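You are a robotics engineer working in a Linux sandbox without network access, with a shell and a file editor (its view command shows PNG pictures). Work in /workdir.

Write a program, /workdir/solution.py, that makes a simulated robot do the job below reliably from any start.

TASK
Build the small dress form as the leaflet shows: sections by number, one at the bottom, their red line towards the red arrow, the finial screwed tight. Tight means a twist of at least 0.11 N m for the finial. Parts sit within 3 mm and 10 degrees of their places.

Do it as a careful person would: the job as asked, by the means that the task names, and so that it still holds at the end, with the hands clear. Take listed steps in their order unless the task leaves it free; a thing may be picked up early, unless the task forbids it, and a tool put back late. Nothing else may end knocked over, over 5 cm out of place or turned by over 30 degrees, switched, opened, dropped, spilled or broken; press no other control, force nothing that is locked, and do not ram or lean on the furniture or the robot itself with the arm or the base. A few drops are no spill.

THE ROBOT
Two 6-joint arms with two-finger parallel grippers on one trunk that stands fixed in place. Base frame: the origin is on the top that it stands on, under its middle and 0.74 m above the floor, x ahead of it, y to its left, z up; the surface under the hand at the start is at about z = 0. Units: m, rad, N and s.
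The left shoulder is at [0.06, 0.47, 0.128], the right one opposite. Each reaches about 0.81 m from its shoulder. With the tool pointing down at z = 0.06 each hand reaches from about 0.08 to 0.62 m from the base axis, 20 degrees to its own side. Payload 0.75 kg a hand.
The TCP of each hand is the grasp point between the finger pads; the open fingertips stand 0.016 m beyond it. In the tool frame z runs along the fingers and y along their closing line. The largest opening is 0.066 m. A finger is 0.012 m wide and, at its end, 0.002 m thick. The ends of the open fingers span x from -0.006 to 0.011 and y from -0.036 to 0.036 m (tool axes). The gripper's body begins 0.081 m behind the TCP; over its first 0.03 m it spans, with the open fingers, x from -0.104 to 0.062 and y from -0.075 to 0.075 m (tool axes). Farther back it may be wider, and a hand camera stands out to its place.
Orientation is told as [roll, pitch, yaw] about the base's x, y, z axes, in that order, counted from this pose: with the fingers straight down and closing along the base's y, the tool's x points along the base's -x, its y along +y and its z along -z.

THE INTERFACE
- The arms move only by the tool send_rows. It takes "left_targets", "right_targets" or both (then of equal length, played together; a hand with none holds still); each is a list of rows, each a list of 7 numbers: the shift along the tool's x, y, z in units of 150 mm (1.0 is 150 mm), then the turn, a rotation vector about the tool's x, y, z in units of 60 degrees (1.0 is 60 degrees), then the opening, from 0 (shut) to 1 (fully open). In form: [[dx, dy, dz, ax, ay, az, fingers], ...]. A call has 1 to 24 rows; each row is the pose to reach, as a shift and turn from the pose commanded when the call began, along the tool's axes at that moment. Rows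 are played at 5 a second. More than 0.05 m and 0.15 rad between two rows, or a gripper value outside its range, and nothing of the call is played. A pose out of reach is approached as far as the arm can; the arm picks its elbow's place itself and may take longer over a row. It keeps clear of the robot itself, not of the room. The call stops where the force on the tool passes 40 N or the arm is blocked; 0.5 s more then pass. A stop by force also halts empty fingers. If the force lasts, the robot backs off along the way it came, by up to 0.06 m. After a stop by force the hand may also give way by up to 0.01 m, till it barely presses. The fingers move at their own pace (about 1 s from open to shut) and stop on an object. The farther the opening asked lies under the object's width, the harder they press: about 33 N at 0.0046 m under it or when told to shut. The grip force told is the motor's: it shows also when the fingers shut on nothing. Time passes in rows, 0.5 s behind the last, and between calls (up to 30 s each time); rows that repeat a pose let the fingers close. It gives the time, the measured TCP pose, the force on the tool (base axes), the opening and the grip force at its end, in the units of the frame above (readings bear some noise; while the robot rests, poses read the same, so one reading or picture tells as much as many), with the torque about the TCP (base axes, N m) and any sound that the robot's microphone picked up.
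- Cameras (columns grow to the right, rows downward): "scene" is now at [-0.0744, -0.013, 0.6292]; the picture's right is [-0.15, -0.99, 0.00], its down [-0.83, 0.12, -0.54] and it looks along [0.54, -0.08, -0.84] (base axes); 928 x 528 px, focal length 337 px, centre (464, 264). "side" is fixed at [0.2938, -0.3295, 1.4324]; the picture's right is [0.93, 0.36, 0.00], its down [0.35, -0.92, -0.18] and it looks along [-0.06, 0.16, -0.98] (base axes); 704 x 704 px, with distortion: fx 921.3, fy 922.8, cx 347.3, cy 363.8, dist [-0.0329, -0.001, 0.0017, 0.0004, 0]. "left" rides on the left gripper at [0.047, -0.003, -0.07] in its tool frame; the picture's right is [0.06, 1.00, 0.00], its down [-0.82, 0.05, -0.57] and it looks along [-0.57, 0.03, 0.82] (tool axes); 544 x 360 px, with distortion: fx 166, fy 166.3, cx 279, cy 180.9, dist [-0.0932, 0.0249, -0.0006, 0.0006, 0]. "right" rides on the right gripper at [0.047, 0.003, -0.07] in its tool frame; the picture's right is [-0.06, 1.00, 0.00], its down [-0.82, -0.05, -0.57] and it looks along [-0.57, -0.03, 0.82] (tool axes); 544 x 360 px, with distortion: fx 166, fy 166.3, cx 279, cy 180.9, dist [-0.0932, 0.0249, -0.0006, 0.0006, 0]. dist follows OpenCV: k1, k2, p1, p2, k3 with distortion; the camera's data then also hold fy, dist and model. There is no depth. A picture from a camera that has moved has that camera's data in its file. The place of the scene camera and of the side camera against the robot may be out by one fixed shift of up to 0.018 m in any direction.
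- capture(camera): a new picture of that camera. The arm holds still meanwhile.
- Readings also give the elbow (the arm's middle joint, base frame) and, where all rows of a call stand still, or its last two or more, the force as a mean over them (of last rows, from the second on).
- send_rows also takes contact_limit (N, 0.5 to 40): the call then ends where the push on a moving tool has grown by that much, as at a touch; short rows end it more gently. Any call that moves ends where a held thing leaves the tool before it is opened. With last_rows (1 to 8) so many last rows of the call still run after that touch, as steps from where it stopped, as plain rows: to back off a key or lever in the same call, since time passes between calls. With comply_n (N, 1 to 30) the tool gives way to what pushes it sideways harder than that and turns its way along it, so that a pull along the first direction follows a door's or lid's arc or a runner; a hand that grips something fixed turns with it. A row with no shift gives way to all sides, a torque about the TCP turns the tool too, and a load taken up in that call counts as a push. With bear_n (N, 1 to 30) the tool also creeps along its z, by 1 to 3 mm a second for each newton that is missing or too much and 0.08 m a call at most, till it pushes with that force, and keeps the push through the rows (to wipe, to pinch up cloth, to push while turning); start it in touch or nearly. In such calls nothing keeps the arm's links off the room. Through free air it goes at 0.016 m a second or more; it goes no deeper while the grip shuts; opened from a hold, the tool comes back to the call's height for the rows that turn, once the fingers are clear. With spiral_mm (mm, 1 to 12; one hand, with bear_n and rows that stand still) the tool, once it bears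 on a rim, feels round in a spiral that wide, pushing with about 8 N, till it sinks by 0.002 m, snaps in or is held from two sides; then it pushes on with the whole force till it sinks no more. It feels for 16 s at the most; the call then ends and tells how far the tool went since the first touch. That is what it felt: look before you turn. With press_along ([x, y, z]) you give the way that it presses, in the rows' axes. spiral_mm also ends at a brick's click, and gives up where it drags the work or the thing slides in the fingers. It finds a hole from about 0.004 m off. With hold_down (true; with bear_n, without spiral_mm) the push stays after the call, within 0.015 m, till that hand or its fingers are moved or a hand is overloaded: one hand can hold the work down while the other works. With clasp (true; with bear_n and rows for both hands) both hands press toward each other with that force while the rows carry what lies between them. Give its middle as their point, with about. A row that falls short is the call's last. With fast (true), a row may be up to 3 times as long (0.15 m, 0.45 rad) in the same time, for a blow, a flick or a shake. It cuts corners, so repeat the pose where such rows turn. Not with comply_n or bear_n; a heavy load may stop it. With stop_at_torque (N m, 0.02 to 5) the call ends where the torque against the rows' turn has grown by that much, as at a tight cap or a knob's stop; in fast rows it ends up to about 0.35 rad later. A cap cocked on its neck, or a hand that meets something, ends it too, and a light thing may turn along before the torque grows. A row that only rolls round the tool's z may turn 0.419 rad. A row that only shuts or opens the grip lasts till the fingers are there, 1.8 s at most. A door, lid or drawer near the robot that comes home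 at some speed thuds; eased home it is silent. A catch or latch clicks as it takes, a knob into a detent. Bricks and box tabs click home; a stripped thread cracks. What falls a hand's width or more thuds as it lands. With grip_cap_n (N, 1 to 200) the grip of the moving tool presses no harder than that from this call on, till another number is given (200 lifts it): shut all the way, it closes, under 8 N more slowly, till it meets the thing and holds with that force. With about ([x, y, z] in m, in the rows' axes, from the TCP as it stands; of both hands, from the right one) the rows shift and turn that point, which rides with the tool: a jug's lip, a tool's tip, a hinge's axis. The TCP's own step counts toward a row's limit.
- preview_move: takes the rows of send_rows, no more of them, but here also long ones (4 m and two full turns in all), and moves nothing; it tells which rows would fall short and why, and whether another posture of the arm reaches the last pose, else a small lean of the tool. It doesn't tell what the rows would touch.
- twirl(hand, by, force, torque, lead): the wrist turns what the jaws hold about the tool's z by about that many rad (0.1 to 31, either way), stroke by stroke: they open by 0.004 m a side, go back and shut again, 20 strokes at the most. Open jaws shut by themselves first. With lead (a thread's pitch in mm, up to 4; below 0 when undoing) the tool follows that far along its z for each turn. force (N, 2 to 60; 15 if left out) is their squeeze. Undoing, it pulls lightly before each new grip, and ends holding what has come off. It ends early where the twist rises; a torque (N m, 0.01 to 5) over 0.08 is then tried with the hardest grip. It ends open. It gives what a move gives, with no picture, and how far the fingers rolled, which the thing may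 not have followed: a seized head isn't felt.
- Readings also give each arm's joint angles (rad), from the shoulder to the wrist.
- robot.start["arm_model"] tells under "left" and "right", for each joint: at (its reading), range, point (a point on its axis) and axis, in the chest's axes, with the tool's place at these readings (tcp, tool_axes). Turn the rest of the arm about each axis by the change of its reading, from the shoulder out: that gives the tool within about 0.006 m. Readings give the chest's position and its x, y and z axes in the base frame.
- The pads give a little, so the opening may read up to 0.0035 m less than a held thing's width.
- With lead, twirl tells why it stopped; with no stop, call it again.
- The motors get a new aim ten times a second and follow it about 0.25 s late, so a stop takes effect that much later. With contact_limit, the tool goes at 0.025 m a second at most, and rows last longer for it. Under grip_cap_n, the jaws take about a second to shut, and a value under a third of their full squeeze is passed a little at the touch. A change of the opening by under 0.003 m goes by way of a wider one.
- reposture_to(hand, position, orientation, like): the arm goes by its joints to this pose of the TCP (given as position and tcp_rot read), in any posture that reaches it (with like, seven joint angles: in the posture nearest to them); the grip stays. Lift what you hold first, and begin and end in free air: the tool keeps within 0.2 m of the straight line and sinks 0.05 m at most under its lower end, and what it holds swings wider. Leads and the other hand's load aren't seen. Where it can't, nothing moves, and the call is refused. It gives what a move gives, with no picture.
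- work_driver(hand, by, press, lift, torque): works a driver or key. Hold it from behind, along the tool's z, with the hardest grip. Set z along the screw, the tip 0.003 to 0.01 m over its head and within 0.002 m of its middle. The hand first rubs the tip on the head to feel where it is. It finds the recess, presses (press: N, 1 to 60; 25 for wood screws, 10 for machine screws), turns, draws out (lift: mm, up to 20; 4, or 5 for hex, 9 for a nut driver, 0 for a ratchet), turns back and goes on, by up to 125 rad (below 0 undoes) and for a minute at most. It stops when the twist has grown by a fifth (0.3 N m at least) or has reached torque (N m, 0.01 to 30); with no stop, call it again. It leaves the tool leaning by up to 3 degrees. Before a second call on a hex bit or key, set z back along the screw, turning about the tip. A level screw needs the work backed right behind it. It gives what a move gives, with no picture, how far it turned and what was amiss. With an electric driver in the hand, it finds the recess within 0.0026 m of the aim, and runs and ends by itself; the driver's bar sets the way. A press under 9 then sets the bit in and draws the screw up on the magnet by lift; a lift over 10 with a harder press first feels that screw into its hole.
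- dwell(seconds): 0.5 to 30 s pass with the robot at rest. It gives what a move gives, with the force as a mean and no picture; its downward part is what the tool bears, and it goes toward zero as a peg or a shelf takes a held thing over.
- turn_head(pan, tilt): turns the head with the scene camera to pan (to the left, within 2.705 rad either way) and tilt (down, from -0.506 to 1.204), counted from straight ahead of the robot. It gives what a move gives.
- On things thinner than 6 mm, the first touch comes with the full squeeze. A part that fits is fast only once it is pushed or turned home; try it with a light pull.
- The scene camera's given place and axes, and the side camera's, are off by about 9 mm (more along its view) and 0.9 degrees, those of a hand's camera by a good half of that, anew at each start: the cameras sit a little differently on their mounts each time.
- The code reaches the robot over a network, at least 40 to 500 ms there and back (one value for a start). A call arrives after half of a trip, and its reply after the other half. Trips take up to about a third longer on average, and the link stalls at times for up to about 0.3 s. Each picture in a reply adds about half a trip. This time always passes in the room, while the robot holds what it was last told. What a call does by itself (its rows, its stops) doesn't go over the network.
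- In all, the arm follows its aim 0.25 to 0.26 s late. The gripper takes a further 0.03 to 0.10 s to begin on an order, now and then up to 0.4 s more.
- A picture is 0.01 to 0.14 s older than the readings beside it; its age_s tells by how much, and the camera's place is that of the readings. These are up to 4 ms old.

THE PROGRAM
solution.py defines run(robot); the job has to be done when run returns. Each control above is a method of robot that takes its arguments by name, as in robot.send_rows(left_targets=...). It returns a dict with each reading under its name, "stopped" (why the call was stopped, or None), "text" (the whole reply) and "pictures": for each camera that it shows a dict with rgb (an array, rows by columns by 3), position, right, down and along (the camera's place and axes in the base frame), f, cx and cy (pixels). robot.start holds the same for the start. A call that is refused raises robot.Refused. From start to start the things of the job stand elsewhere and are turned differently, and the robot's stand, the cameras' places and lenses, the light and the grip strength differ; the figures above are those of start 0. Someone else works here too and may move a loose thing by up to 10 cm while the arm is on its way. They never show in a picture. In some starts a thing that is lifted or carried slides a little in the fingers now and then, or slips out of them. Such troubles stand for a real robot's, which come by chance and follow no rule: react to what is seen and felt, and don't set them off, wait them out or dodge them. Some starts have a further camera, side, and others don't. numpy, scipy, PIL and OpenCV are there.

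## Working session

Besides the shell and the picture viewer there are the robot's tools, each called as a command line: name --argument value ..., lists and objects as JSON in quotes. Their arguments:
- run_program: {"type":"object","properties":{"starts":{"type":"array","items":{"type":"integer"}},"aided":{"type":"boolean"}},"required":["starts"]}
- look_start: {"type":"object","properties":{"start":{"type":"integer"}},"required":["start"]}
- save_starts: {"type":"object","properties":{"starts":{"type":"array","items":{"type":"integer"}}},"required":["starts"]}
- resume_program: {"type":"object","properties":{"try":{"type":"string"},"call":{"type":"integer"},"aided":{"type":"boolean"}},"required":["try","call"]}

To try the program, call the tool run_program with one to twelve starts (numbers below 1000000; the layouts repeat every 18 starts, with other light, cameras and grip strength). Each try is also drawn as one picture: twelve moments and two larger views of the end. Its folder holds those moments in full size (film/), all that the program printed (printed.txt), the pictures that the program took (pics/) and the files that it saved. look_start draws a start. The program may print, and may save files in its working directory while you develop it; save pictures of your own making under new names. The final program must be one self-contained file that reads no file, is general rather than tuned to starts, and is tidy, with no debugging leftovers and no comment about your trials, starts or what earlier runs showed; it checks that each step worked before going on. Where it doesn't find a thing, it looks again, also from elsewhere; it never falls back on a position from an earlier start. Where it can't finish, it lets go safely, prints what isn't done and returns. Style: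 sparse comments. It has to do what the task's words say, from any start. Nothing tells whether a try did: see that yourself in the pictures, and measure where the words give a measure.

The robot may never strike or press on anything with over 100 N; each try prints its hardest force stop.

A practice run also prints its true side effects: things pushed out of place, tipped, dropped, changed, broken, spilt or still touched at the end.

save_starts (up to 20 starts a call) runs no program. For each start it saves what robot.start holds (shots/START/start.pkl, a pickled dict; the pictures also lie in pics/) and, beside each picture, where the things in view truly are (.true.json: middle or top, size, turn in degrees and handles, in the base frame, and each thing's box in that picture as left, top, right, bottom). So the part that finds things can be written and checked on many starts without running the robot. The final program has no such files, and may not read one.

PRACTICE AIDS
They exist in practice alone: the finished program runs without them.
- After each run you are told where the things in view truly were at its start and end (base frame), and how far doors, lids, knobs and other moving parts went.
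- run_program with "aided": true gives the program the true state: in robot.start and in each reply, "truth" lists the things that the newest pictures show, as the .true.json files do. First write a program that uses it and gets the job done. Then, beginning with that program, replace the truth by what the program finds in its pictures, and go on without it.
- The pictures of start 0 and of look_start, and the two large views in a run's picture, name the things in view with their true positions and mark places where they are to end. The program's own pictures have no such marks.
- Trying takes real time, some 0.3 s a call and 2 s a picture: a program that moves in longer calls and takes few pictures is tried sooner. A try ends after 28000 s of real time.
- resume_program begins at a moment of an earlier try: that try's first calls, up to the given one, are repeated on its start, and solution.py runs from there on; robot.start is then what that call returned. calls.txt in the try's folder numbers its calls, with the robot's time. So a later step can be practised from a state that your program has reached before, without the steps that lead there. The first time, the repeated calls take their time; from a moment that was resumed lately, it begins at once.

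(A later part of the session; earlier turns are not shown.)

```bash
cd /workdir && cmp solution.py old/final_044.py && echo same && wc -l solution.py && python3 -c "import ast;ast.parse(open('solution.py').read());print('parses')" && grep -n "open(\|truth\|pickle\|imwrite\|\.save(" solution.py | head -20; cat sm.sh; ls
```

```text
same
1709 solution.py
parses
#!/bin/bash
for d in runs/$(printf %03d $1)_start*; do s=${d##*start}; echo "== $s $(grep -c ' stroke ' $d/printed.txt) strokes; last: $(grep ' stroke ' $d/printed.txt | tail -n +22 | awk '{printf "%s/%s/%s ", $6,$7,$11}') squeezes $(grep -c squeeze $d/printed.txt)"; grep "Trying\|heard\|FOOT\|Stopped\|no longer\|Traceback\|Error\|dragged\|rejected\|shortfall" $d/printed.txt | cut -c1-140 | uniq -c -f3 | head -${N:-8}; done
all.txt
build.py
dry.py
dry_all.txt
ev.py
fin.pkl
fit4.pkl
flip.pkl
g.sh
geo.py
lib.py
lying.pkl
mk.py
mkx7.py
mont.py
near.py
o1
o2
old
p1.py
pc.sh
pics
pole0.pkl
pole1.pkl
pole2.pkl
polefit0.pkl
polefit1.pkl
runs
scan.pkl
seat30.pkl
seat31.pkl
shots
sm.sh
solution.py
sq.pkl
src
start0
steer.pkl
sub.py
t.py
t1.py
t10.py
t11.py
t12.py
t13.py
t14.py
t15.py
t16.py
t17.py
t18.py
t2.py
t20.py
t21.py
t22.py
t23.py
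t24.py
t25.py
t26.py
t27.py
t28.py
t29.py
t3.py
t30.py
t31.py
t32.py
t33.py
t34.py
t35.py
t36.py
t37.py
t38.py
t39.py
t4.py
t40.py
t41.py
t5.py
t6.py
t7.py
t8.py
t9.py
v
```

run_program --starts '[312,313,314,315,316,317,318,319,320,321,322,323]'

```text
start 312: the program ran to its end; ended at 1209 s after 562 calls; force stops 0; side effects: none; picture: runs/047_start312/film.png
truly, at the start (base frame, m): wooden spacer middle [0.448, -0.203, 0.015], turned 87.0 degrees; thigh section middle [0.322, -0.172, 0.02], turned 65.0 degrees; hip section middle [0.237, 0.193, 0.02], turned 101.0 degrees; belly section middle [0.38, -0.045, 0.02], turned -156.0 degrees; waist section middle [0.338, 0.426, 0.02], turned -5.0 degrees; rib section middle [0.237, -0.312, 0.02], turned 51.0 degrees; bust section middle [0.131, 0.33, 0.018], turned 41.0 degrees; shoulder section middle [0.214, -0.149, 0.02], turned 83.0 degrees; neck piece middle [0.416, 0.382, 0.018], turned 102.0 degrees; square pole middle [0.352, 0.21, 0.133], turned -90.0 degrees; finial middle [0.336, -0.411, 0.013], turned 176.0 degrees; form foot middle [0.232, 0.05, 0.026], turned -90.0 degrees; dress form kit board middle [0.282, 0.05, 0.022], turned -90.0 degrees; dress form leaflet middle [0.54, 0.12, 0.133], turned -91.0 degrees
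truly, at the end (base frame, m): wooden spacer middle [0.232, 0.05, 0.063], turned 95.0 degrees; thigh section middle [0.234, 0.05, 0.094], turned -93.0 degrees; hip section middle [0.234, 0.05, 0.116], turned -93.0 degrees; belly section middle [0.232, 0.05, 0.138], turned -93.0 degrees; waist section middle [0.23, 0.05, 0.16], turned -93.0 degrees; rib section middle [0.227, 0.05, 0.181], turned -92.0 degrees; bust section middle [0.227, 0.05, 0.203], turned -94.0 degrees; shoulder section middle [0.231, 0.05, 0.225], turned -93.0 degrees; neck piece middle [0.231, 0.049, 0.245], turned 85.0 degrees; square pole middle [0.232, 0.05, 0.143], turned -93.0 degrees; finial middle [0.232, 0.05, 0.272], turned 159.0 degrees
The dress form is built and its finial is tight.

start 313: the program ran to its end; ended at 1272 s after 554 calls; force stops 0; side effects: none; picture: runs/047_start313/film.png
truly, at the start (base frame, m): wooden spacer middle [0.098, -0.121, 0.02], turned 4.0 degrees; thigh section middle [0.379, -0.399, 0.02], turned 4.0 degrees; hip section middle [0.245, 0.119, 0.02], turned -174.0 degrees; belly section middle [0.373, -0.188, 0.02], turned 177.0 degrees; waist section middle [0.359, 0.214, 0.02], turned -124.0 degrees; rib section middle [0.168, -0.371, 0.02], turned 12.0 degrees; bust section middle [0.261, 0.26, 0.02], turned 118.0 degrees; shoulder section middle [0.241, -0.263, 0.02], turned -133.0 degrees; neck piece middle [0.319, 0.371, 0.018], turned -28.0 degrees; square pole middle [0.352, 0.11, 0.133], turned -90.0 degrees; finial middle [0.218, -0.576, 0.016], turned -74.0 degrees; dress form leaflet middle [0.542, -0.055, 0.133], turned -89.0 degrees; dress form kit board middle [0.282, -0.05, 0.022], turned -90.0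 degrees; form foot middle [0.232, -0.05, 0.026], turned -90.0 degrees
truly, at the end (base frame, m): wooden spacer middle [0.232, -0.05, 0.063], turned 92.0 degrees; thigh section middle [0.234, -0.05, 0.094], turned -93.0 degrees; hip section middle [0.234, -0.05, 0.116], turned -93.0 degrees; belly section middle [0.232, -0.05, 0.138], turned -93.0 degrees; waist section middle [0.23, -0.05, 0.16], turned -93.0 degrees; rib section middle [0.227, -0.05, 0.181], turned -93.0 degrees; bust section middle [0.227, -0.05, 0.203], turned -95.0 degrees; shoulder section middle [0.231, -0.05, 0.225], turned -91.0 degrees; neck piece middle [0.232, -0.05, 0.245], turned -30.0 degrees; square pole middle [0.232, -0.05, 0.143], turned -92.0 degrees; finial middle [0.232, -0.05, 0.272], turned 146.0 degrees
Trying again: the section 4 does not go onto the pole.
Trying again: the section 4 sticks on the pole.
Trying again: the section 5 has slipped in the fingers.
The dress form is built and its finial is tight.

start 314: the program ran to its end; ended at 1209 s after 507 calls; force stops 0; side effects: none; picture: runs/047_start314/film.png
truly, at the start (base frame, m): wooden spacer middle [0.201, -0.324, 0.029], turned 134.0 degrees; thigh section middle [0.355, -0.205, 0.02], turned 125.0 degrees; hip section middle [0.214, 0.233, 0.02], turned 115.0 degrees; belly section middle [0.349, -0.107, 0.02], turned 173.0 degrees; waist section middle [0.411, 0.461, 0.02], turned -82.0 degrees; rib section middle [0.257, -0.234, 0.02], turned -105.0 degrees; bust section middle [0.206, 0.386, 0.02], turned -168.0 degrees; shoulder section middle [0.197, -0.064, 0.02], turned -176.0 degrees; neck piece middle [0.352, 0.269, 0.018], turned -51.0 degrees; square pole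 middle [0.402, 0.21, 0.133], turned -90.0 degrees; finial middle [0.349, -0.311, 0.025], turned 42.0 degrees; form foot middle [0.282, 0.05, 0.026], turned -90.0 degrees; dress form kit board middle [0.332, 0.05, 0.022], turned -90.0 degrees; dress form leaflet middle [0.62, -0.019, 0.133], turned -91.0 degrees
truly, at the end (base frame, m): wooden spacer middle [0.282, 0.05, 0.063], turned 83.0 degrees; thigh section middle [0.284, 0.049, 0.094], turned -94.0 degrees; hip section middle [0.283, 0.049, 0.116], turned -94.0 degrees; belly section middle [0.282, 0.049, 0.138], turned -95.0 degrees; waist section middle [0.28, 0.05, 0.16], turned -95.0 degrees; rib section middle [0.277, 0.05, 0.181], turned -94.0 degrees; bust section middle [0.277, 0.05, 0.203], turned -96.0 degrees; shoulder section middle [0.281, 0.05, 0.225], turned -94.0 degrees; neck piece middle [0.282, 0.05, 0.245], turned -177.0 degrees; square pole middle [0.282, 0.05, 0.143], turned -93.0 degrees; finial middle [0.281, 0.05, 0.272], turned 19.0 degrees
The dress form is built and its finial is tight.

start 315: the program ran to its end; ended at 947 s after 444 calls; force stops 0; side effects: none; picture: runs/047_start315/film.png
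truly, at the start (base frame, m): wooden spacer middle [0.169, -0.123, 0.02], turned 146.0 degrees; thigh section middle [0.327, -0.295, 0.02], turned 19.0 degrees; hip section middle [0.204, 0.172, 0.02], turned 21.0 degrees; belly section middle [0.39, -0.184, 0.02], turned 115.0 degrees; waist section middle [0.42, 0.26, 0.02], turned -118.0 degrees; rib section middle [0.176, -0.359, 0.017], turned 79.0 degrees; bust section middle [0.187, 0.32, 0.019], turned 7.0 degrees; shoulder section middle [0.195, -0.222, 0.02], turned -14.0 degrees; neck piece middle [0.456, 0.182, 0.018], turned 160.0 degrees; square pole middle [0.402, 0.16, 0.133], turned -90.0 degrees; finial middle [0.344, -0.397, 0.025], turned -15.0 degrees; form foot middle [0.282, 0.0, 0.026], turned -90.0 degrees; dress form kit board middle [0.332, 0.0, 0.022], turned -90.0 degrees; dress form leaflet middle [0.594, 0.053, 0.133], turned -90.0 degrees
truly, at the end (base frame, m): wooden spacer middle [0.282, 0.0, 0.063], turned 69.0 degrees; thigh section middle [0.284, 0.0, 0.094], turned -92.0 degrees; hip section middle [0.284, 0.0, 0.116], turned -92.0 degrees; belly section middle [0.283, 0.0, 0.138], turned -93.0 degrees; waist section middle [0.281, 0.0, 0.16], turned -94.0 degrees; rib section middle [0.277, 0.0, 0.181], turned -91.0 degrees; bust section middle [0.278, 0.0, 0.203], turned -94.0 degrees; shoulder section middle [0.282, 0.0, 0.225], turned -92.0 degrees; neck piece middle [0.282, -0.001, 0.245], turned 126.0 degrees; square pole middle [0.282, 0.0, 0.143], turned -93.0 degrees; finial middle [0.282, 0.0, 0.272], turned 153.0 degrees
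The dress form is built and its finial is tight.

start 316: the program ran to its end; ended at 1034 s after 480 calls; force stops 0; side effects: none; picture: runs/047_start316/film.png
truly, at the start (base frame, m): wooden spacer middle [0.389, -0.416, 0.015], turned 4.0 degrees; thigh section middle [0.487, -0.288, 0.017], turned -136.0 degrees; hip section middle [0.234, 0.183, 0.02], turned -166.0 degrees; belly section middle [0.393, -0.163, 0.02], turned 18.0 degrees; waist section middle [0.434, 0.324, 0.02], turned 46.0 degrees; rib section middle [0.267, -0.259, 0.02], turned -7.0 degrees; bust section middle [0.261, 0.346, 0.02], turned -10.0 degrees; shoulder section middle [0.262, -0.105, 0.02], turned -80.0 degrees; neck piece middle [0.223, 0.416, 0.018], turned 166.0 degrees; square pole middle [0.402, 0.21, 0.133], turned -90.0 degrees; finial middle [0.341, -0.326, 0.025], turned -7.0 degrees; form foot middle [0.282, 0.05, 0.026], turned -90.0 degrees; dress form kit board middle [0.332, 0.05, 0.022], turned -90.0 degrees; dress form leaflet middle [0.605, 0.077, 0.133], turned -89.0 degrees
truly, at the end (base frame, m): wooden spacer middle [0.281, 0.05, 0.063], turned 94.0 degrees; thigh section middle [0.284, 0.05, 0.094], turned -94.0 degrees; hip section middle [0.283, 0.05, 0.116], turned -94.0 degrees; belly section middle [0.282, 0.05, 0.138], turned -94.0 degrees; waist section middle [0.28, 0.05, 0.16], turned -94.0 degrees; rib section middle [0.277, 0.05, 0.181], turned -93.0 degrees; bust section middle [0.277, 0.05, 0.203], turned -93.0 degrees; shoulder section middle [0.281, 0.05, 0.225], turned -93.0 degrees; neck piece middle [0.281, 0.05, 0.245], turned -166.0 degrees; square pole middle [0.282, 0.05, 0.143], turned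 -93.0 degrees; finial middle [0.281, 0.05, 0.272], turned -39.0 degrees
The dress form is built and its finial is tight.

start 317: the program ran to its end; ended at 1112 s after 454 calls; force stops 0; side effects: none; picture: runs/047_start317/film.png
truly, at the start (base frame, m): wooden spacer middle [0.548, -0.35, 0.02], turned 58.0 degrees; thigh section middle [0.406, -0.227, 0.02], turned -76.0 degrees; hip section middle [0.161, 0.134, 0.016], turned 127.0 degrees; belly section middle [0.421, -0.083, 0.02], turned 170.0 degrees; waist section middle [0.346, 0.371, 0.02], turned -96.0 degrees; rib section middle [0.196, -0.271, 0.02], turned 4.0 degrees; bust section middle [0.233, 0.349, 0.02], turned 167.0 degrees; shoulder section middle [0.198, -0.124, 0.02], turned 155.0 degrees; neck piece middle [0.464, 0.325, 0.018], turned 115.0 degrees; square pole middle [0.402, 0.16, 0.133], turned -90.0 degrees; finial middle [0.344, -0.37, 0.025], turned -19.0 degrees; form foot middle [0.282, 0.0, 0.026], turned -90.0 degrees; dress form kit board middle [0.332, 0.0, 0.022], turned -90.0 degrees; dress form leaflet middle [0.618, 0.029, 0.133], turned -86.0 degrees
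truly, at the end (base frame, m): wooden spacer middle [0.282, 0.001, 0.063], turned 26.0 degrees; thigh section middle [0.284, 0.0, 0.094], turned -92.0 degrees; hip section middle [0.283, 0.0, 0.116], turned -93.0 degrees; belly section middle [0.282, 0.0, 0.138], turned -93.0 degrees; waist section middle [0.28, 0.0, 0.16], turned -93.0 degrees; rib section middle [0.277, 0.0, 0.181], turned -92.0 degrees; bust section middle [0.277, 0.001, 0.203], turned -93.0 degrees; shoulder section middle [0.281, 0.0, 0.225], turned -93.0 degrees; neck piece middle [0.281, 0.0, 0.245], turned -20.0 degrees; square pole middle [0.282, 0.0, 0.143], turned -93.0 degrees; finial middle [0.282, 0.0, 0.272], turned 143.0 degrees
The dress form is built and its finial is tight.

start 318: the program ran to its end; ended at 1179 s after 485 calls; force stops 0; side effects: none; picture: runs/047_start318/film.png
truly, at the start (base frame, m): wooden spacer middle [0.326, -0.491, 0.02], turned -1.0 degrees; thigh section middle [0.38, -0.266, 0.02], turned -50.0 degrees; hip section middle [0.327, 0.149, 0.02], turned 117.0 degrees; belly section middle [0.366, -0.142, 0.02], turned -88.0 degrees; waist section middle [0.377, 0.351, 0.02], turned 159.0 degrees; rib section middle [0.198, -0.331, 0.02], turned 16.0 degrees; bust section middle [0.21, 0.334, 0.02], turned 112.0 degrees; shoulder section middle [0.25, -0.207, 0.02], turned 95.0 degrees; neck piece middle [0.23, 0.158, 0.018], turned -137.0 degrees; square pole middle [0.402, 0.16, 0.133], turned -90.0 degrees; finial middle [0.491, -0.363, 0.014], turned 92.0 degrees; form foot middle [0.282, 0.0, 0.026], turned -90.0 degrees; dress form kit board middle [0.332, 0.0, 0.022], turned -90.0 degrees; dress form leaflet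 middle [0.604, -0.062, 0.133], turned -85.0 degrees
truly, at the end (base frame, m): wooden spacer middle [0.282, 0.0, 0.063], turned -18.0 degrees; thigh section middle [0.284, 0.0, 0.094], turned -94.0 degrees; hip section middle [0.283, 0.0, 0.116], turned -94.0 degrees; belly section middle [0.282, 0.0, 0.138], turned -94.0 degrees; waist section middle [0.28, 0.0, 0.16], turned -94.0 degrees; rib section middle [0.277, 0.0, 0.181], turned -92.0 degrees; bust section middle [0.277, 0.0, 0.203], turned -95.0 degrees; shoulder section middle [0.281, 0.0, 0.225], turned -96.0 degrees; neck piece middle [0.281, 0.0, 0.245], turned -94.0 degrees; square pole middle [0.282, 0.0, 0.143], turned -93.0 degrees; finial middle [0.281, 0.0, 0.272], turned 125.0 degrees
The dress form is built and its finial is tight.

start 319: the program ran to its end; ended at 1040 s after 455 calls; force stops 0; side effects: none; picture: runs/047_start319/film.png
truly, at the start (base frame, m): wooden spacer middle [0.469, -0.13, 0.029], turned 74.0 degrees; thigh section middle [0.338, -0.255, 0.02], turned 73.0 degrees; hip section middle [0.248, 0.194, 0.02], turned -147.0 degrees; belly section middle [0.362, -0.15, 0.02], turned 74.0 degrees; waist section middle [0.46, 0.349, 0.02], turned -26.0 degrees; rib section middle [0.198, -0.36, 0.02], turned 127.0 degrees; bust section middle [0.307, 0.304, 0.02], turned -150.0 degrees; shoulder section middle [0.217, -0.18, 0.02], turned 51.0 degrees; neck piece middle [0.208, 0.365, 0.018], turned 171.0 degrees; square pole middle [0.402, 0.16, 0.133], turned -90.0 degrees; finial middle [0.466, -0.396, 0.025], turned -142.0 degrees; form foot middle [0.282, 0.0, 0.026], turned -90.0 degrees; dress form kit board middle [0.332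, 0.0, 0.022], turned -90.0 degrees; dress form leaflet middle [0.615, 0.031, 0.133], turned -88.0 degrees
truly, at the end (base frame, m): wooden spacer middle [0.282, 0.0, 0.063], turned -140.0 degrees; thigh section middle [0.284, 0.0, 0.094], turned -94.0 degrees; hip section middle [0.284, 0.0, 0.116], turned -95.0 degrees; belly section middle [0.282, 0.0, 0.138], turned -95.0 degrees; waist section middle [0.28, 0.0, 0.16], turned -95.0 degrees; rib section middle [0.277, 0.0, 0.181], turned -93.0 degrees; bust section middle [0.277, 0.0, 0.203], turned -96.0 degrees; shoulder section middle [0.281, 0.0, 0.225], turned -93.0 degrees; neck piece middle [0.282, 0.0, 0.245], turned 17.0 degrees; square pole middle [0.282, 0.0, 0.143], turned -93.0 degrees; finial middle [0.281, 0.0, 0.272], turned -159.0 degrees
The dress form is built and its finial is tight.

start 320: the program ran to its end; ended at 1090 s after 490 calls; force stops 0; side effects: none; picture: runs/047_start320/film.png
truly, at the start (base frame, m): wooden spacer middle [0.388, -0.337, 0.029], turned -166.0 degrees; thigh section middle [0.318, -0.227, 0.02], turned -97.0 degrees; hip section middle [0.131, 0.225, 0.018], turned 25.0 degrees; belly section middle [0.323, -0.094, 0.02], turned -28.0 degrees; waist section middle [0.375, 0.393, 0.02], turned 83.0 degrees; rib section middle [0.169, -0.31, 0.02], turned -38.0 degrees; bust section middle [0.185, 0.341, 0.02], turned 4.0 degrees; shoulder section middle [0.152, -0.131, 0.02], turned 123.0 degrees; neck piece middle [0.367, 0.469, 0.018], turned -167.0 degrees; square pole middle [0.352, 0.21, 0.133], turned -90.0 degrees; finial middle [0.301, -0.444, 0.016], turned -170.0 degrees; form foot middle [0.232, 0.05, 0.026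], turned -90.0 degrees; dress form kit board middle [0.282, 0.05, 0.022], turned -90.0 degrees; dress form leaflet middle [0.558, 0.048, 0.133], turned -87.0 degrees
truly, at the end (base frame, m): wooden spacer middle [0.233, 0.05, 0.063], turned 161.0 degrees; thigh section middle [0.234, 0.05, 0.094], turned -92.0 degrees; hip section middle [0.234, 0.05, 0.116], turned -93.0 degrees; belly section middle [0.232, 0.05, 0.138], turned -93.0 degrees; waist section middle [0.23, 0.05, 0.16], turned -93.0 degrees; rib section middle [0.227, 0.051, 0.181], turned -93.0 degrees; bust section middle [0.228, 0.05, 0.203], turned -95.0 degrees; shoulder section middle [0.231, 0.05, 0.225], turned -92.0 degrees; neck piece middle [0.233, 0.05, 0.245], turned 174.0 degrees; square pole middle [0.232, 0.05, 0.143], turned -92.0 degrees; finial middle [0.232, 0.05, 0.272], turned 8.0 degrees
The dress form is built and its finial is tight.

start 321: the program ran to its end; ended at 990 s after 446 calls; force stops 0; side effects: none; picture: runs/047_start321/film.png
truly, at the start (base frame, m): wooden spacer middle [0.25, -0.558, 0.02], turned 175.0 degrees; thigh section middle [0.477, -0.313, 0.019], turned 10.0 degrees; hip section middle [0.332, 0.143, 0.02], turned 178.0 degrees; belly section middle [0.441, -0.148, 0.02], turned -103.0 degrees; waist section middle [0.46, 0.225, 0.02], turned -43.0 degrees; rib section middle [0.292, -0.393, 0.02], turned 126.0 degrees; bust section middle [0.301, 0.277, 0.02], turned -163.0 degrees; shoulder section middle [0.266, -0.244, 0.02], turned -7.0 degrees; neck piece middle [0.154, 0.233, 0.009], turned 25.0 degrees; square pole middle [0.402, 0.11, 0.133], turned -90.0 degrees; finial middle [0.416, -0.44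, 0.025], turned -94.0 degrees; form foot middle [0.282, -0.05, 0.026], turned -90.0 degrees; dress form kit board middle [0.332, -0.05, 0.022], turned -90.0 degrees; dress form leaflet middle [0.601, -0.045, 0.133], turned -92.0 degrees
truly, at the end (base frame, m): wooden spacer middle [0.282, -0.049, 0.063], turned -173.0 degrees; thigh section middle [0.284, -0.05, 0.094], turned -93.0 degrees; hip section middle [0.284, -0.05, 0.116], turned -94.0 degrees; belly section middle [0.282, -0.05, 0.138], turned -93.0 degrees; waist section middle [0.28, -0.05, 0.16], turned -93.0 degrees; rib section middle [0.277, -0.049, 0.181], turned -93.0 degrees; bust section middle [0.277, -0.049, 0.203], turned -95.0 degrees; shoulder section middle [0.281, -0.05, 0.225], turned -93.0 degrees; neck piece middle [0.282, -0.05, 0.245], turned 80.0 degrees; square pole middle [0.282, -0.05, 0.143], turned -92.0 degrees; finial middle [0.282, -0.05, 0.272], turned 86.0 degrees
The dress form is built and its finial is tight.

start 322: the program ran to its end; ended at 945 s after 444 calls; force stops 0; side effects: none; picture: runs/047_start322/film.png
truly, at the start (base frame, m): wooden spacer middle [0.269, -0.39, 0.029], turned 38.0 degrees; thigh section middle [0.421, -0.294, 0.02], turned -103.0 degrees; hip section middle [0.239, 0.194, 0.02], turned 60.0 degrees; belly section middle [0.359, -0.122, 0.02], turned -98.0 degrees; waist section middle [0.406, 0.277, 0.02], turned -91.0 degrees; rib section middle [0.179, -0.354, 0.02], turned 24.0 degrees; bust section middle [0.185, 0.309, 0.02], turned 172.0 degrees; shoulder section middle [0.239, -0.16, 0.02], turned -53.0 degrees; neck piece middle [0.431, 0.346, 0.014], turned 154.0 degrees; square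 pole middle [0.352, 0.16, 0.133], turned -90.0 degrees; finial middle [0.315, -0.527, 0.016], turned 13.0 degrees; dress form kit board middle [0.282, 0.0, 0.022], turned -90.0 degrees; form foot middle [0.232, 0.0, 0.026], turned -90.0 degrees; dress form leaflet middle [0.55, -0.001, 0.133], turned -91.0 degrees
truly, at the end (base frame, m): wooden spacer middle [0.233, 0.0, 0.063], turned 4.0 degrees; thigh section middle [0.234, 0.0, 0.094], turned -93.0 degrees; hip section middle [0.234, 0.0, 0.116], turned -95.0 degrees; belly section middle [0.232, 0.0, 0.138], turned -94.0 degrees; waist section middle [0.23, 0.0, 0.16], turned -94.0 degrees; rib section middle [0.227, 0.0, 0.181], turned -92.0 degrees; bust section middle [0.227, 0.0, 0.203], turned -93.0 degrees; shoulder section middle [0.231, 0.0, 0.225], turned -93.0 degrees; neck piece middle [0.232, 0.0, 0.245], turned -32.0 degrees; square pole middle [0.232, 0.0, 0.143], turned -93.0 degrees; finial middle [0.232, 0.0, 0.272], turned 11.0 degrees
The dress form is built and its finial is tight.

start 323: the program ran to its end; ended at 1093 s after 480 calls; force stops 0; side effects: none; picture: runs/047_start323/film.png
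truly, at the start (base frame, m): wooden spacer middle [0.17, -0.377, 0.029], turned -90.0 degrees; thigh section middle [0.299, -0.224, 0.02], turned -17.0 degrees; hip section middle [0.24, 0.14, 0.02], turned 148.0 degrees; belly section middle [0.368, -0.089, 0.02], turned 129.0 degrees; waist section middle [0.26, 0.246, 0.02], turned 169.0 degrees; rib section middle [0.155, -0.297, 0.02], turned -51.0 degrees; bust section middle [0.145, 0.273, 0.02], turned -37.0 degrees; shoulder section middle [0.13, -0.147, 0.018], turned -44.0 degrees; neck piece middle [0.115, 0.103, 0.009], turned 179.0 degrees; square pole middle [0.352, 0.16, 0.133], turned -90.0 degrees; finial middle [0.362, -0.347, 0.025], turned 108.0 degrees; dress form kit board middle [0.282, 0.0, 0.022], turned -90.0 degrees; form foot middle [0.232, 0.0, 0.026], turned -90.0 degrees; dress form leaflet middle [0.567, -0.006, 0.133], turned -86.0 degrees
truly, at the end (base frame, m): wooden spacer middle [0.232, 0.0, 0.063], turned 74.0 degrees; thigh section middle [0.234, 0.0, 0.094], turned -93.0 degrees; hip section middle [0.234, 0.0, 0.116], turned -93.0 degrees; belly section middle [0.232, 0.0, 0.138], turned -93.0 degrees; waist section middle [0.23, 0.0, 0.16], turned -93.0 degrees; rib section middle [0.227, 0.0, 0.181], turned -93.0 degrees; bust section middle [0.227, 0.0, 0.203], turned -94.0 degrees; shoulder section middle [0.231, 0.0, 0.225], turned -94.0 degrees; neck piece middle [0.231, 0.0, 0.245], turned 98.0 degrees; square pole middle [0.232, 0.0, 0.143], turned -92.0 degrees; finial middle [0.232, 0.0, 0.272], turned -91.0 degrees
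The dress form is built and its finial is tight.
```

View /workdir/runs/047_start313/film.png

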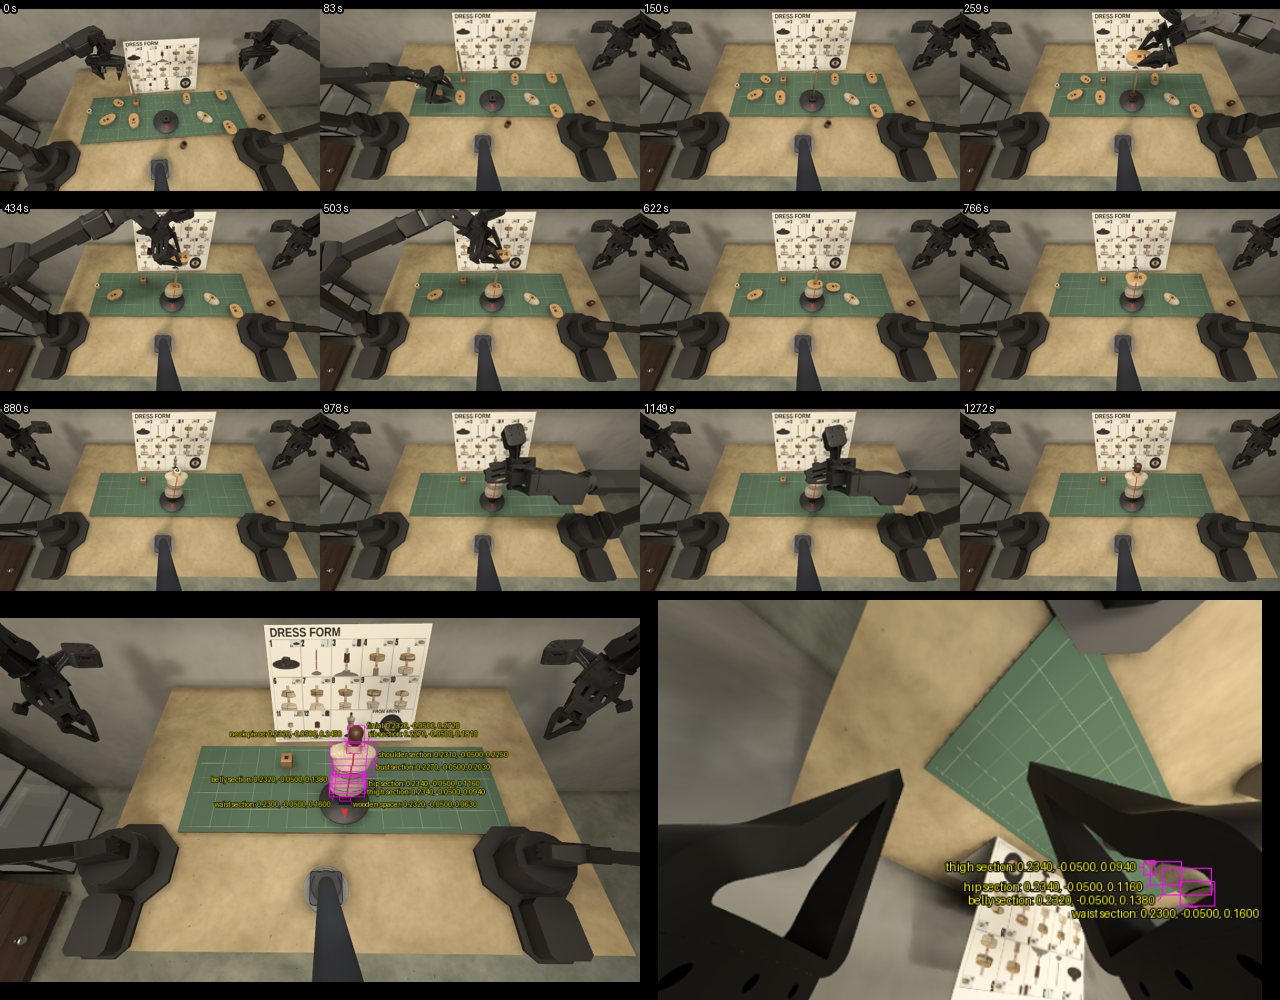

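```bash
cd /workdir && cmp solution.py old/final_044.py && echo same; for d in runs/044_start* runs/047_start*; do echo "$d: $(tr '\n' '|' < $d/printed.txt)"; done; grep -n "^import\|^from" solution.py; grep -n "#" solution.py | head -60
```

```text
same
runs/044_start300: The dress form is built and its finial is tight.|
runs/044_start301: The dress form is built and its finial is tight.|
runs/044_start302: The dress form is built and its finial is tight.|
runs/044_start303: The dress form is built and its finial is tight.|
runs/044_start304: Trying again: the section 7 has slipped in the fingers.|The dress form is built and its finial is tight.|
runs/044_start305: The dress form is built and its finial is tight.|
runs/044_start306: The dress form is built and its finial is tight.|
runs/044_start307: The dress form is built and its finial is tight.|
runs/044_start308: The dress form is built and its finial is tight.|
runs/044_start309: Trying again: the right arm stopped short (stopped in row 1 (right hand): the held thing left the tool; the commanded pose is now the measured one).|The dress form is built and its finial is tight.|
runs/044_start310: Trying again: the section 2 has slipped in the fingers.|The dress form is built and its finial is tight.|
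runs/044_start311: The dress form is built and its finial is tight.|
runs/047_start312: The dress form is built and its finial is tight.|
runs/047_start313: Trying again: the section 4 does not go onto the pole.|Trying again: the section 4 sticks on the pole.|Trying again: the section 5 has slipped in the fingers.|The dress form is built and its finial is tight.|
runs/047_start314: The dress form is built and its finial is tight.|
runs/047_start315: The dress form is built and its finial is tight.|
runs/047_start316: The dress form is built and its finial is tight.|
runs/047_start317: The dress form is built and its finial is tight.|
runs/047_start318: The dress form is built and its finial is tight.|
runs/047_start319: The dress form is built and its finial is tight.|
runs/047_start320: The dress form is built and its finial is tight.|
runs/047_start321: The dress form is built and its finial is tight.|
runs/047_start322: The dress form is built and its finial is tight.|
runs/047_start323: The dress form is built and its finial is tight.|
6:import contextlib
7:import itertools
9:import cv2
10:import numpy as np
11:from scipy import ndimage
12:from scipy.spatial.transform import Rotation
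```

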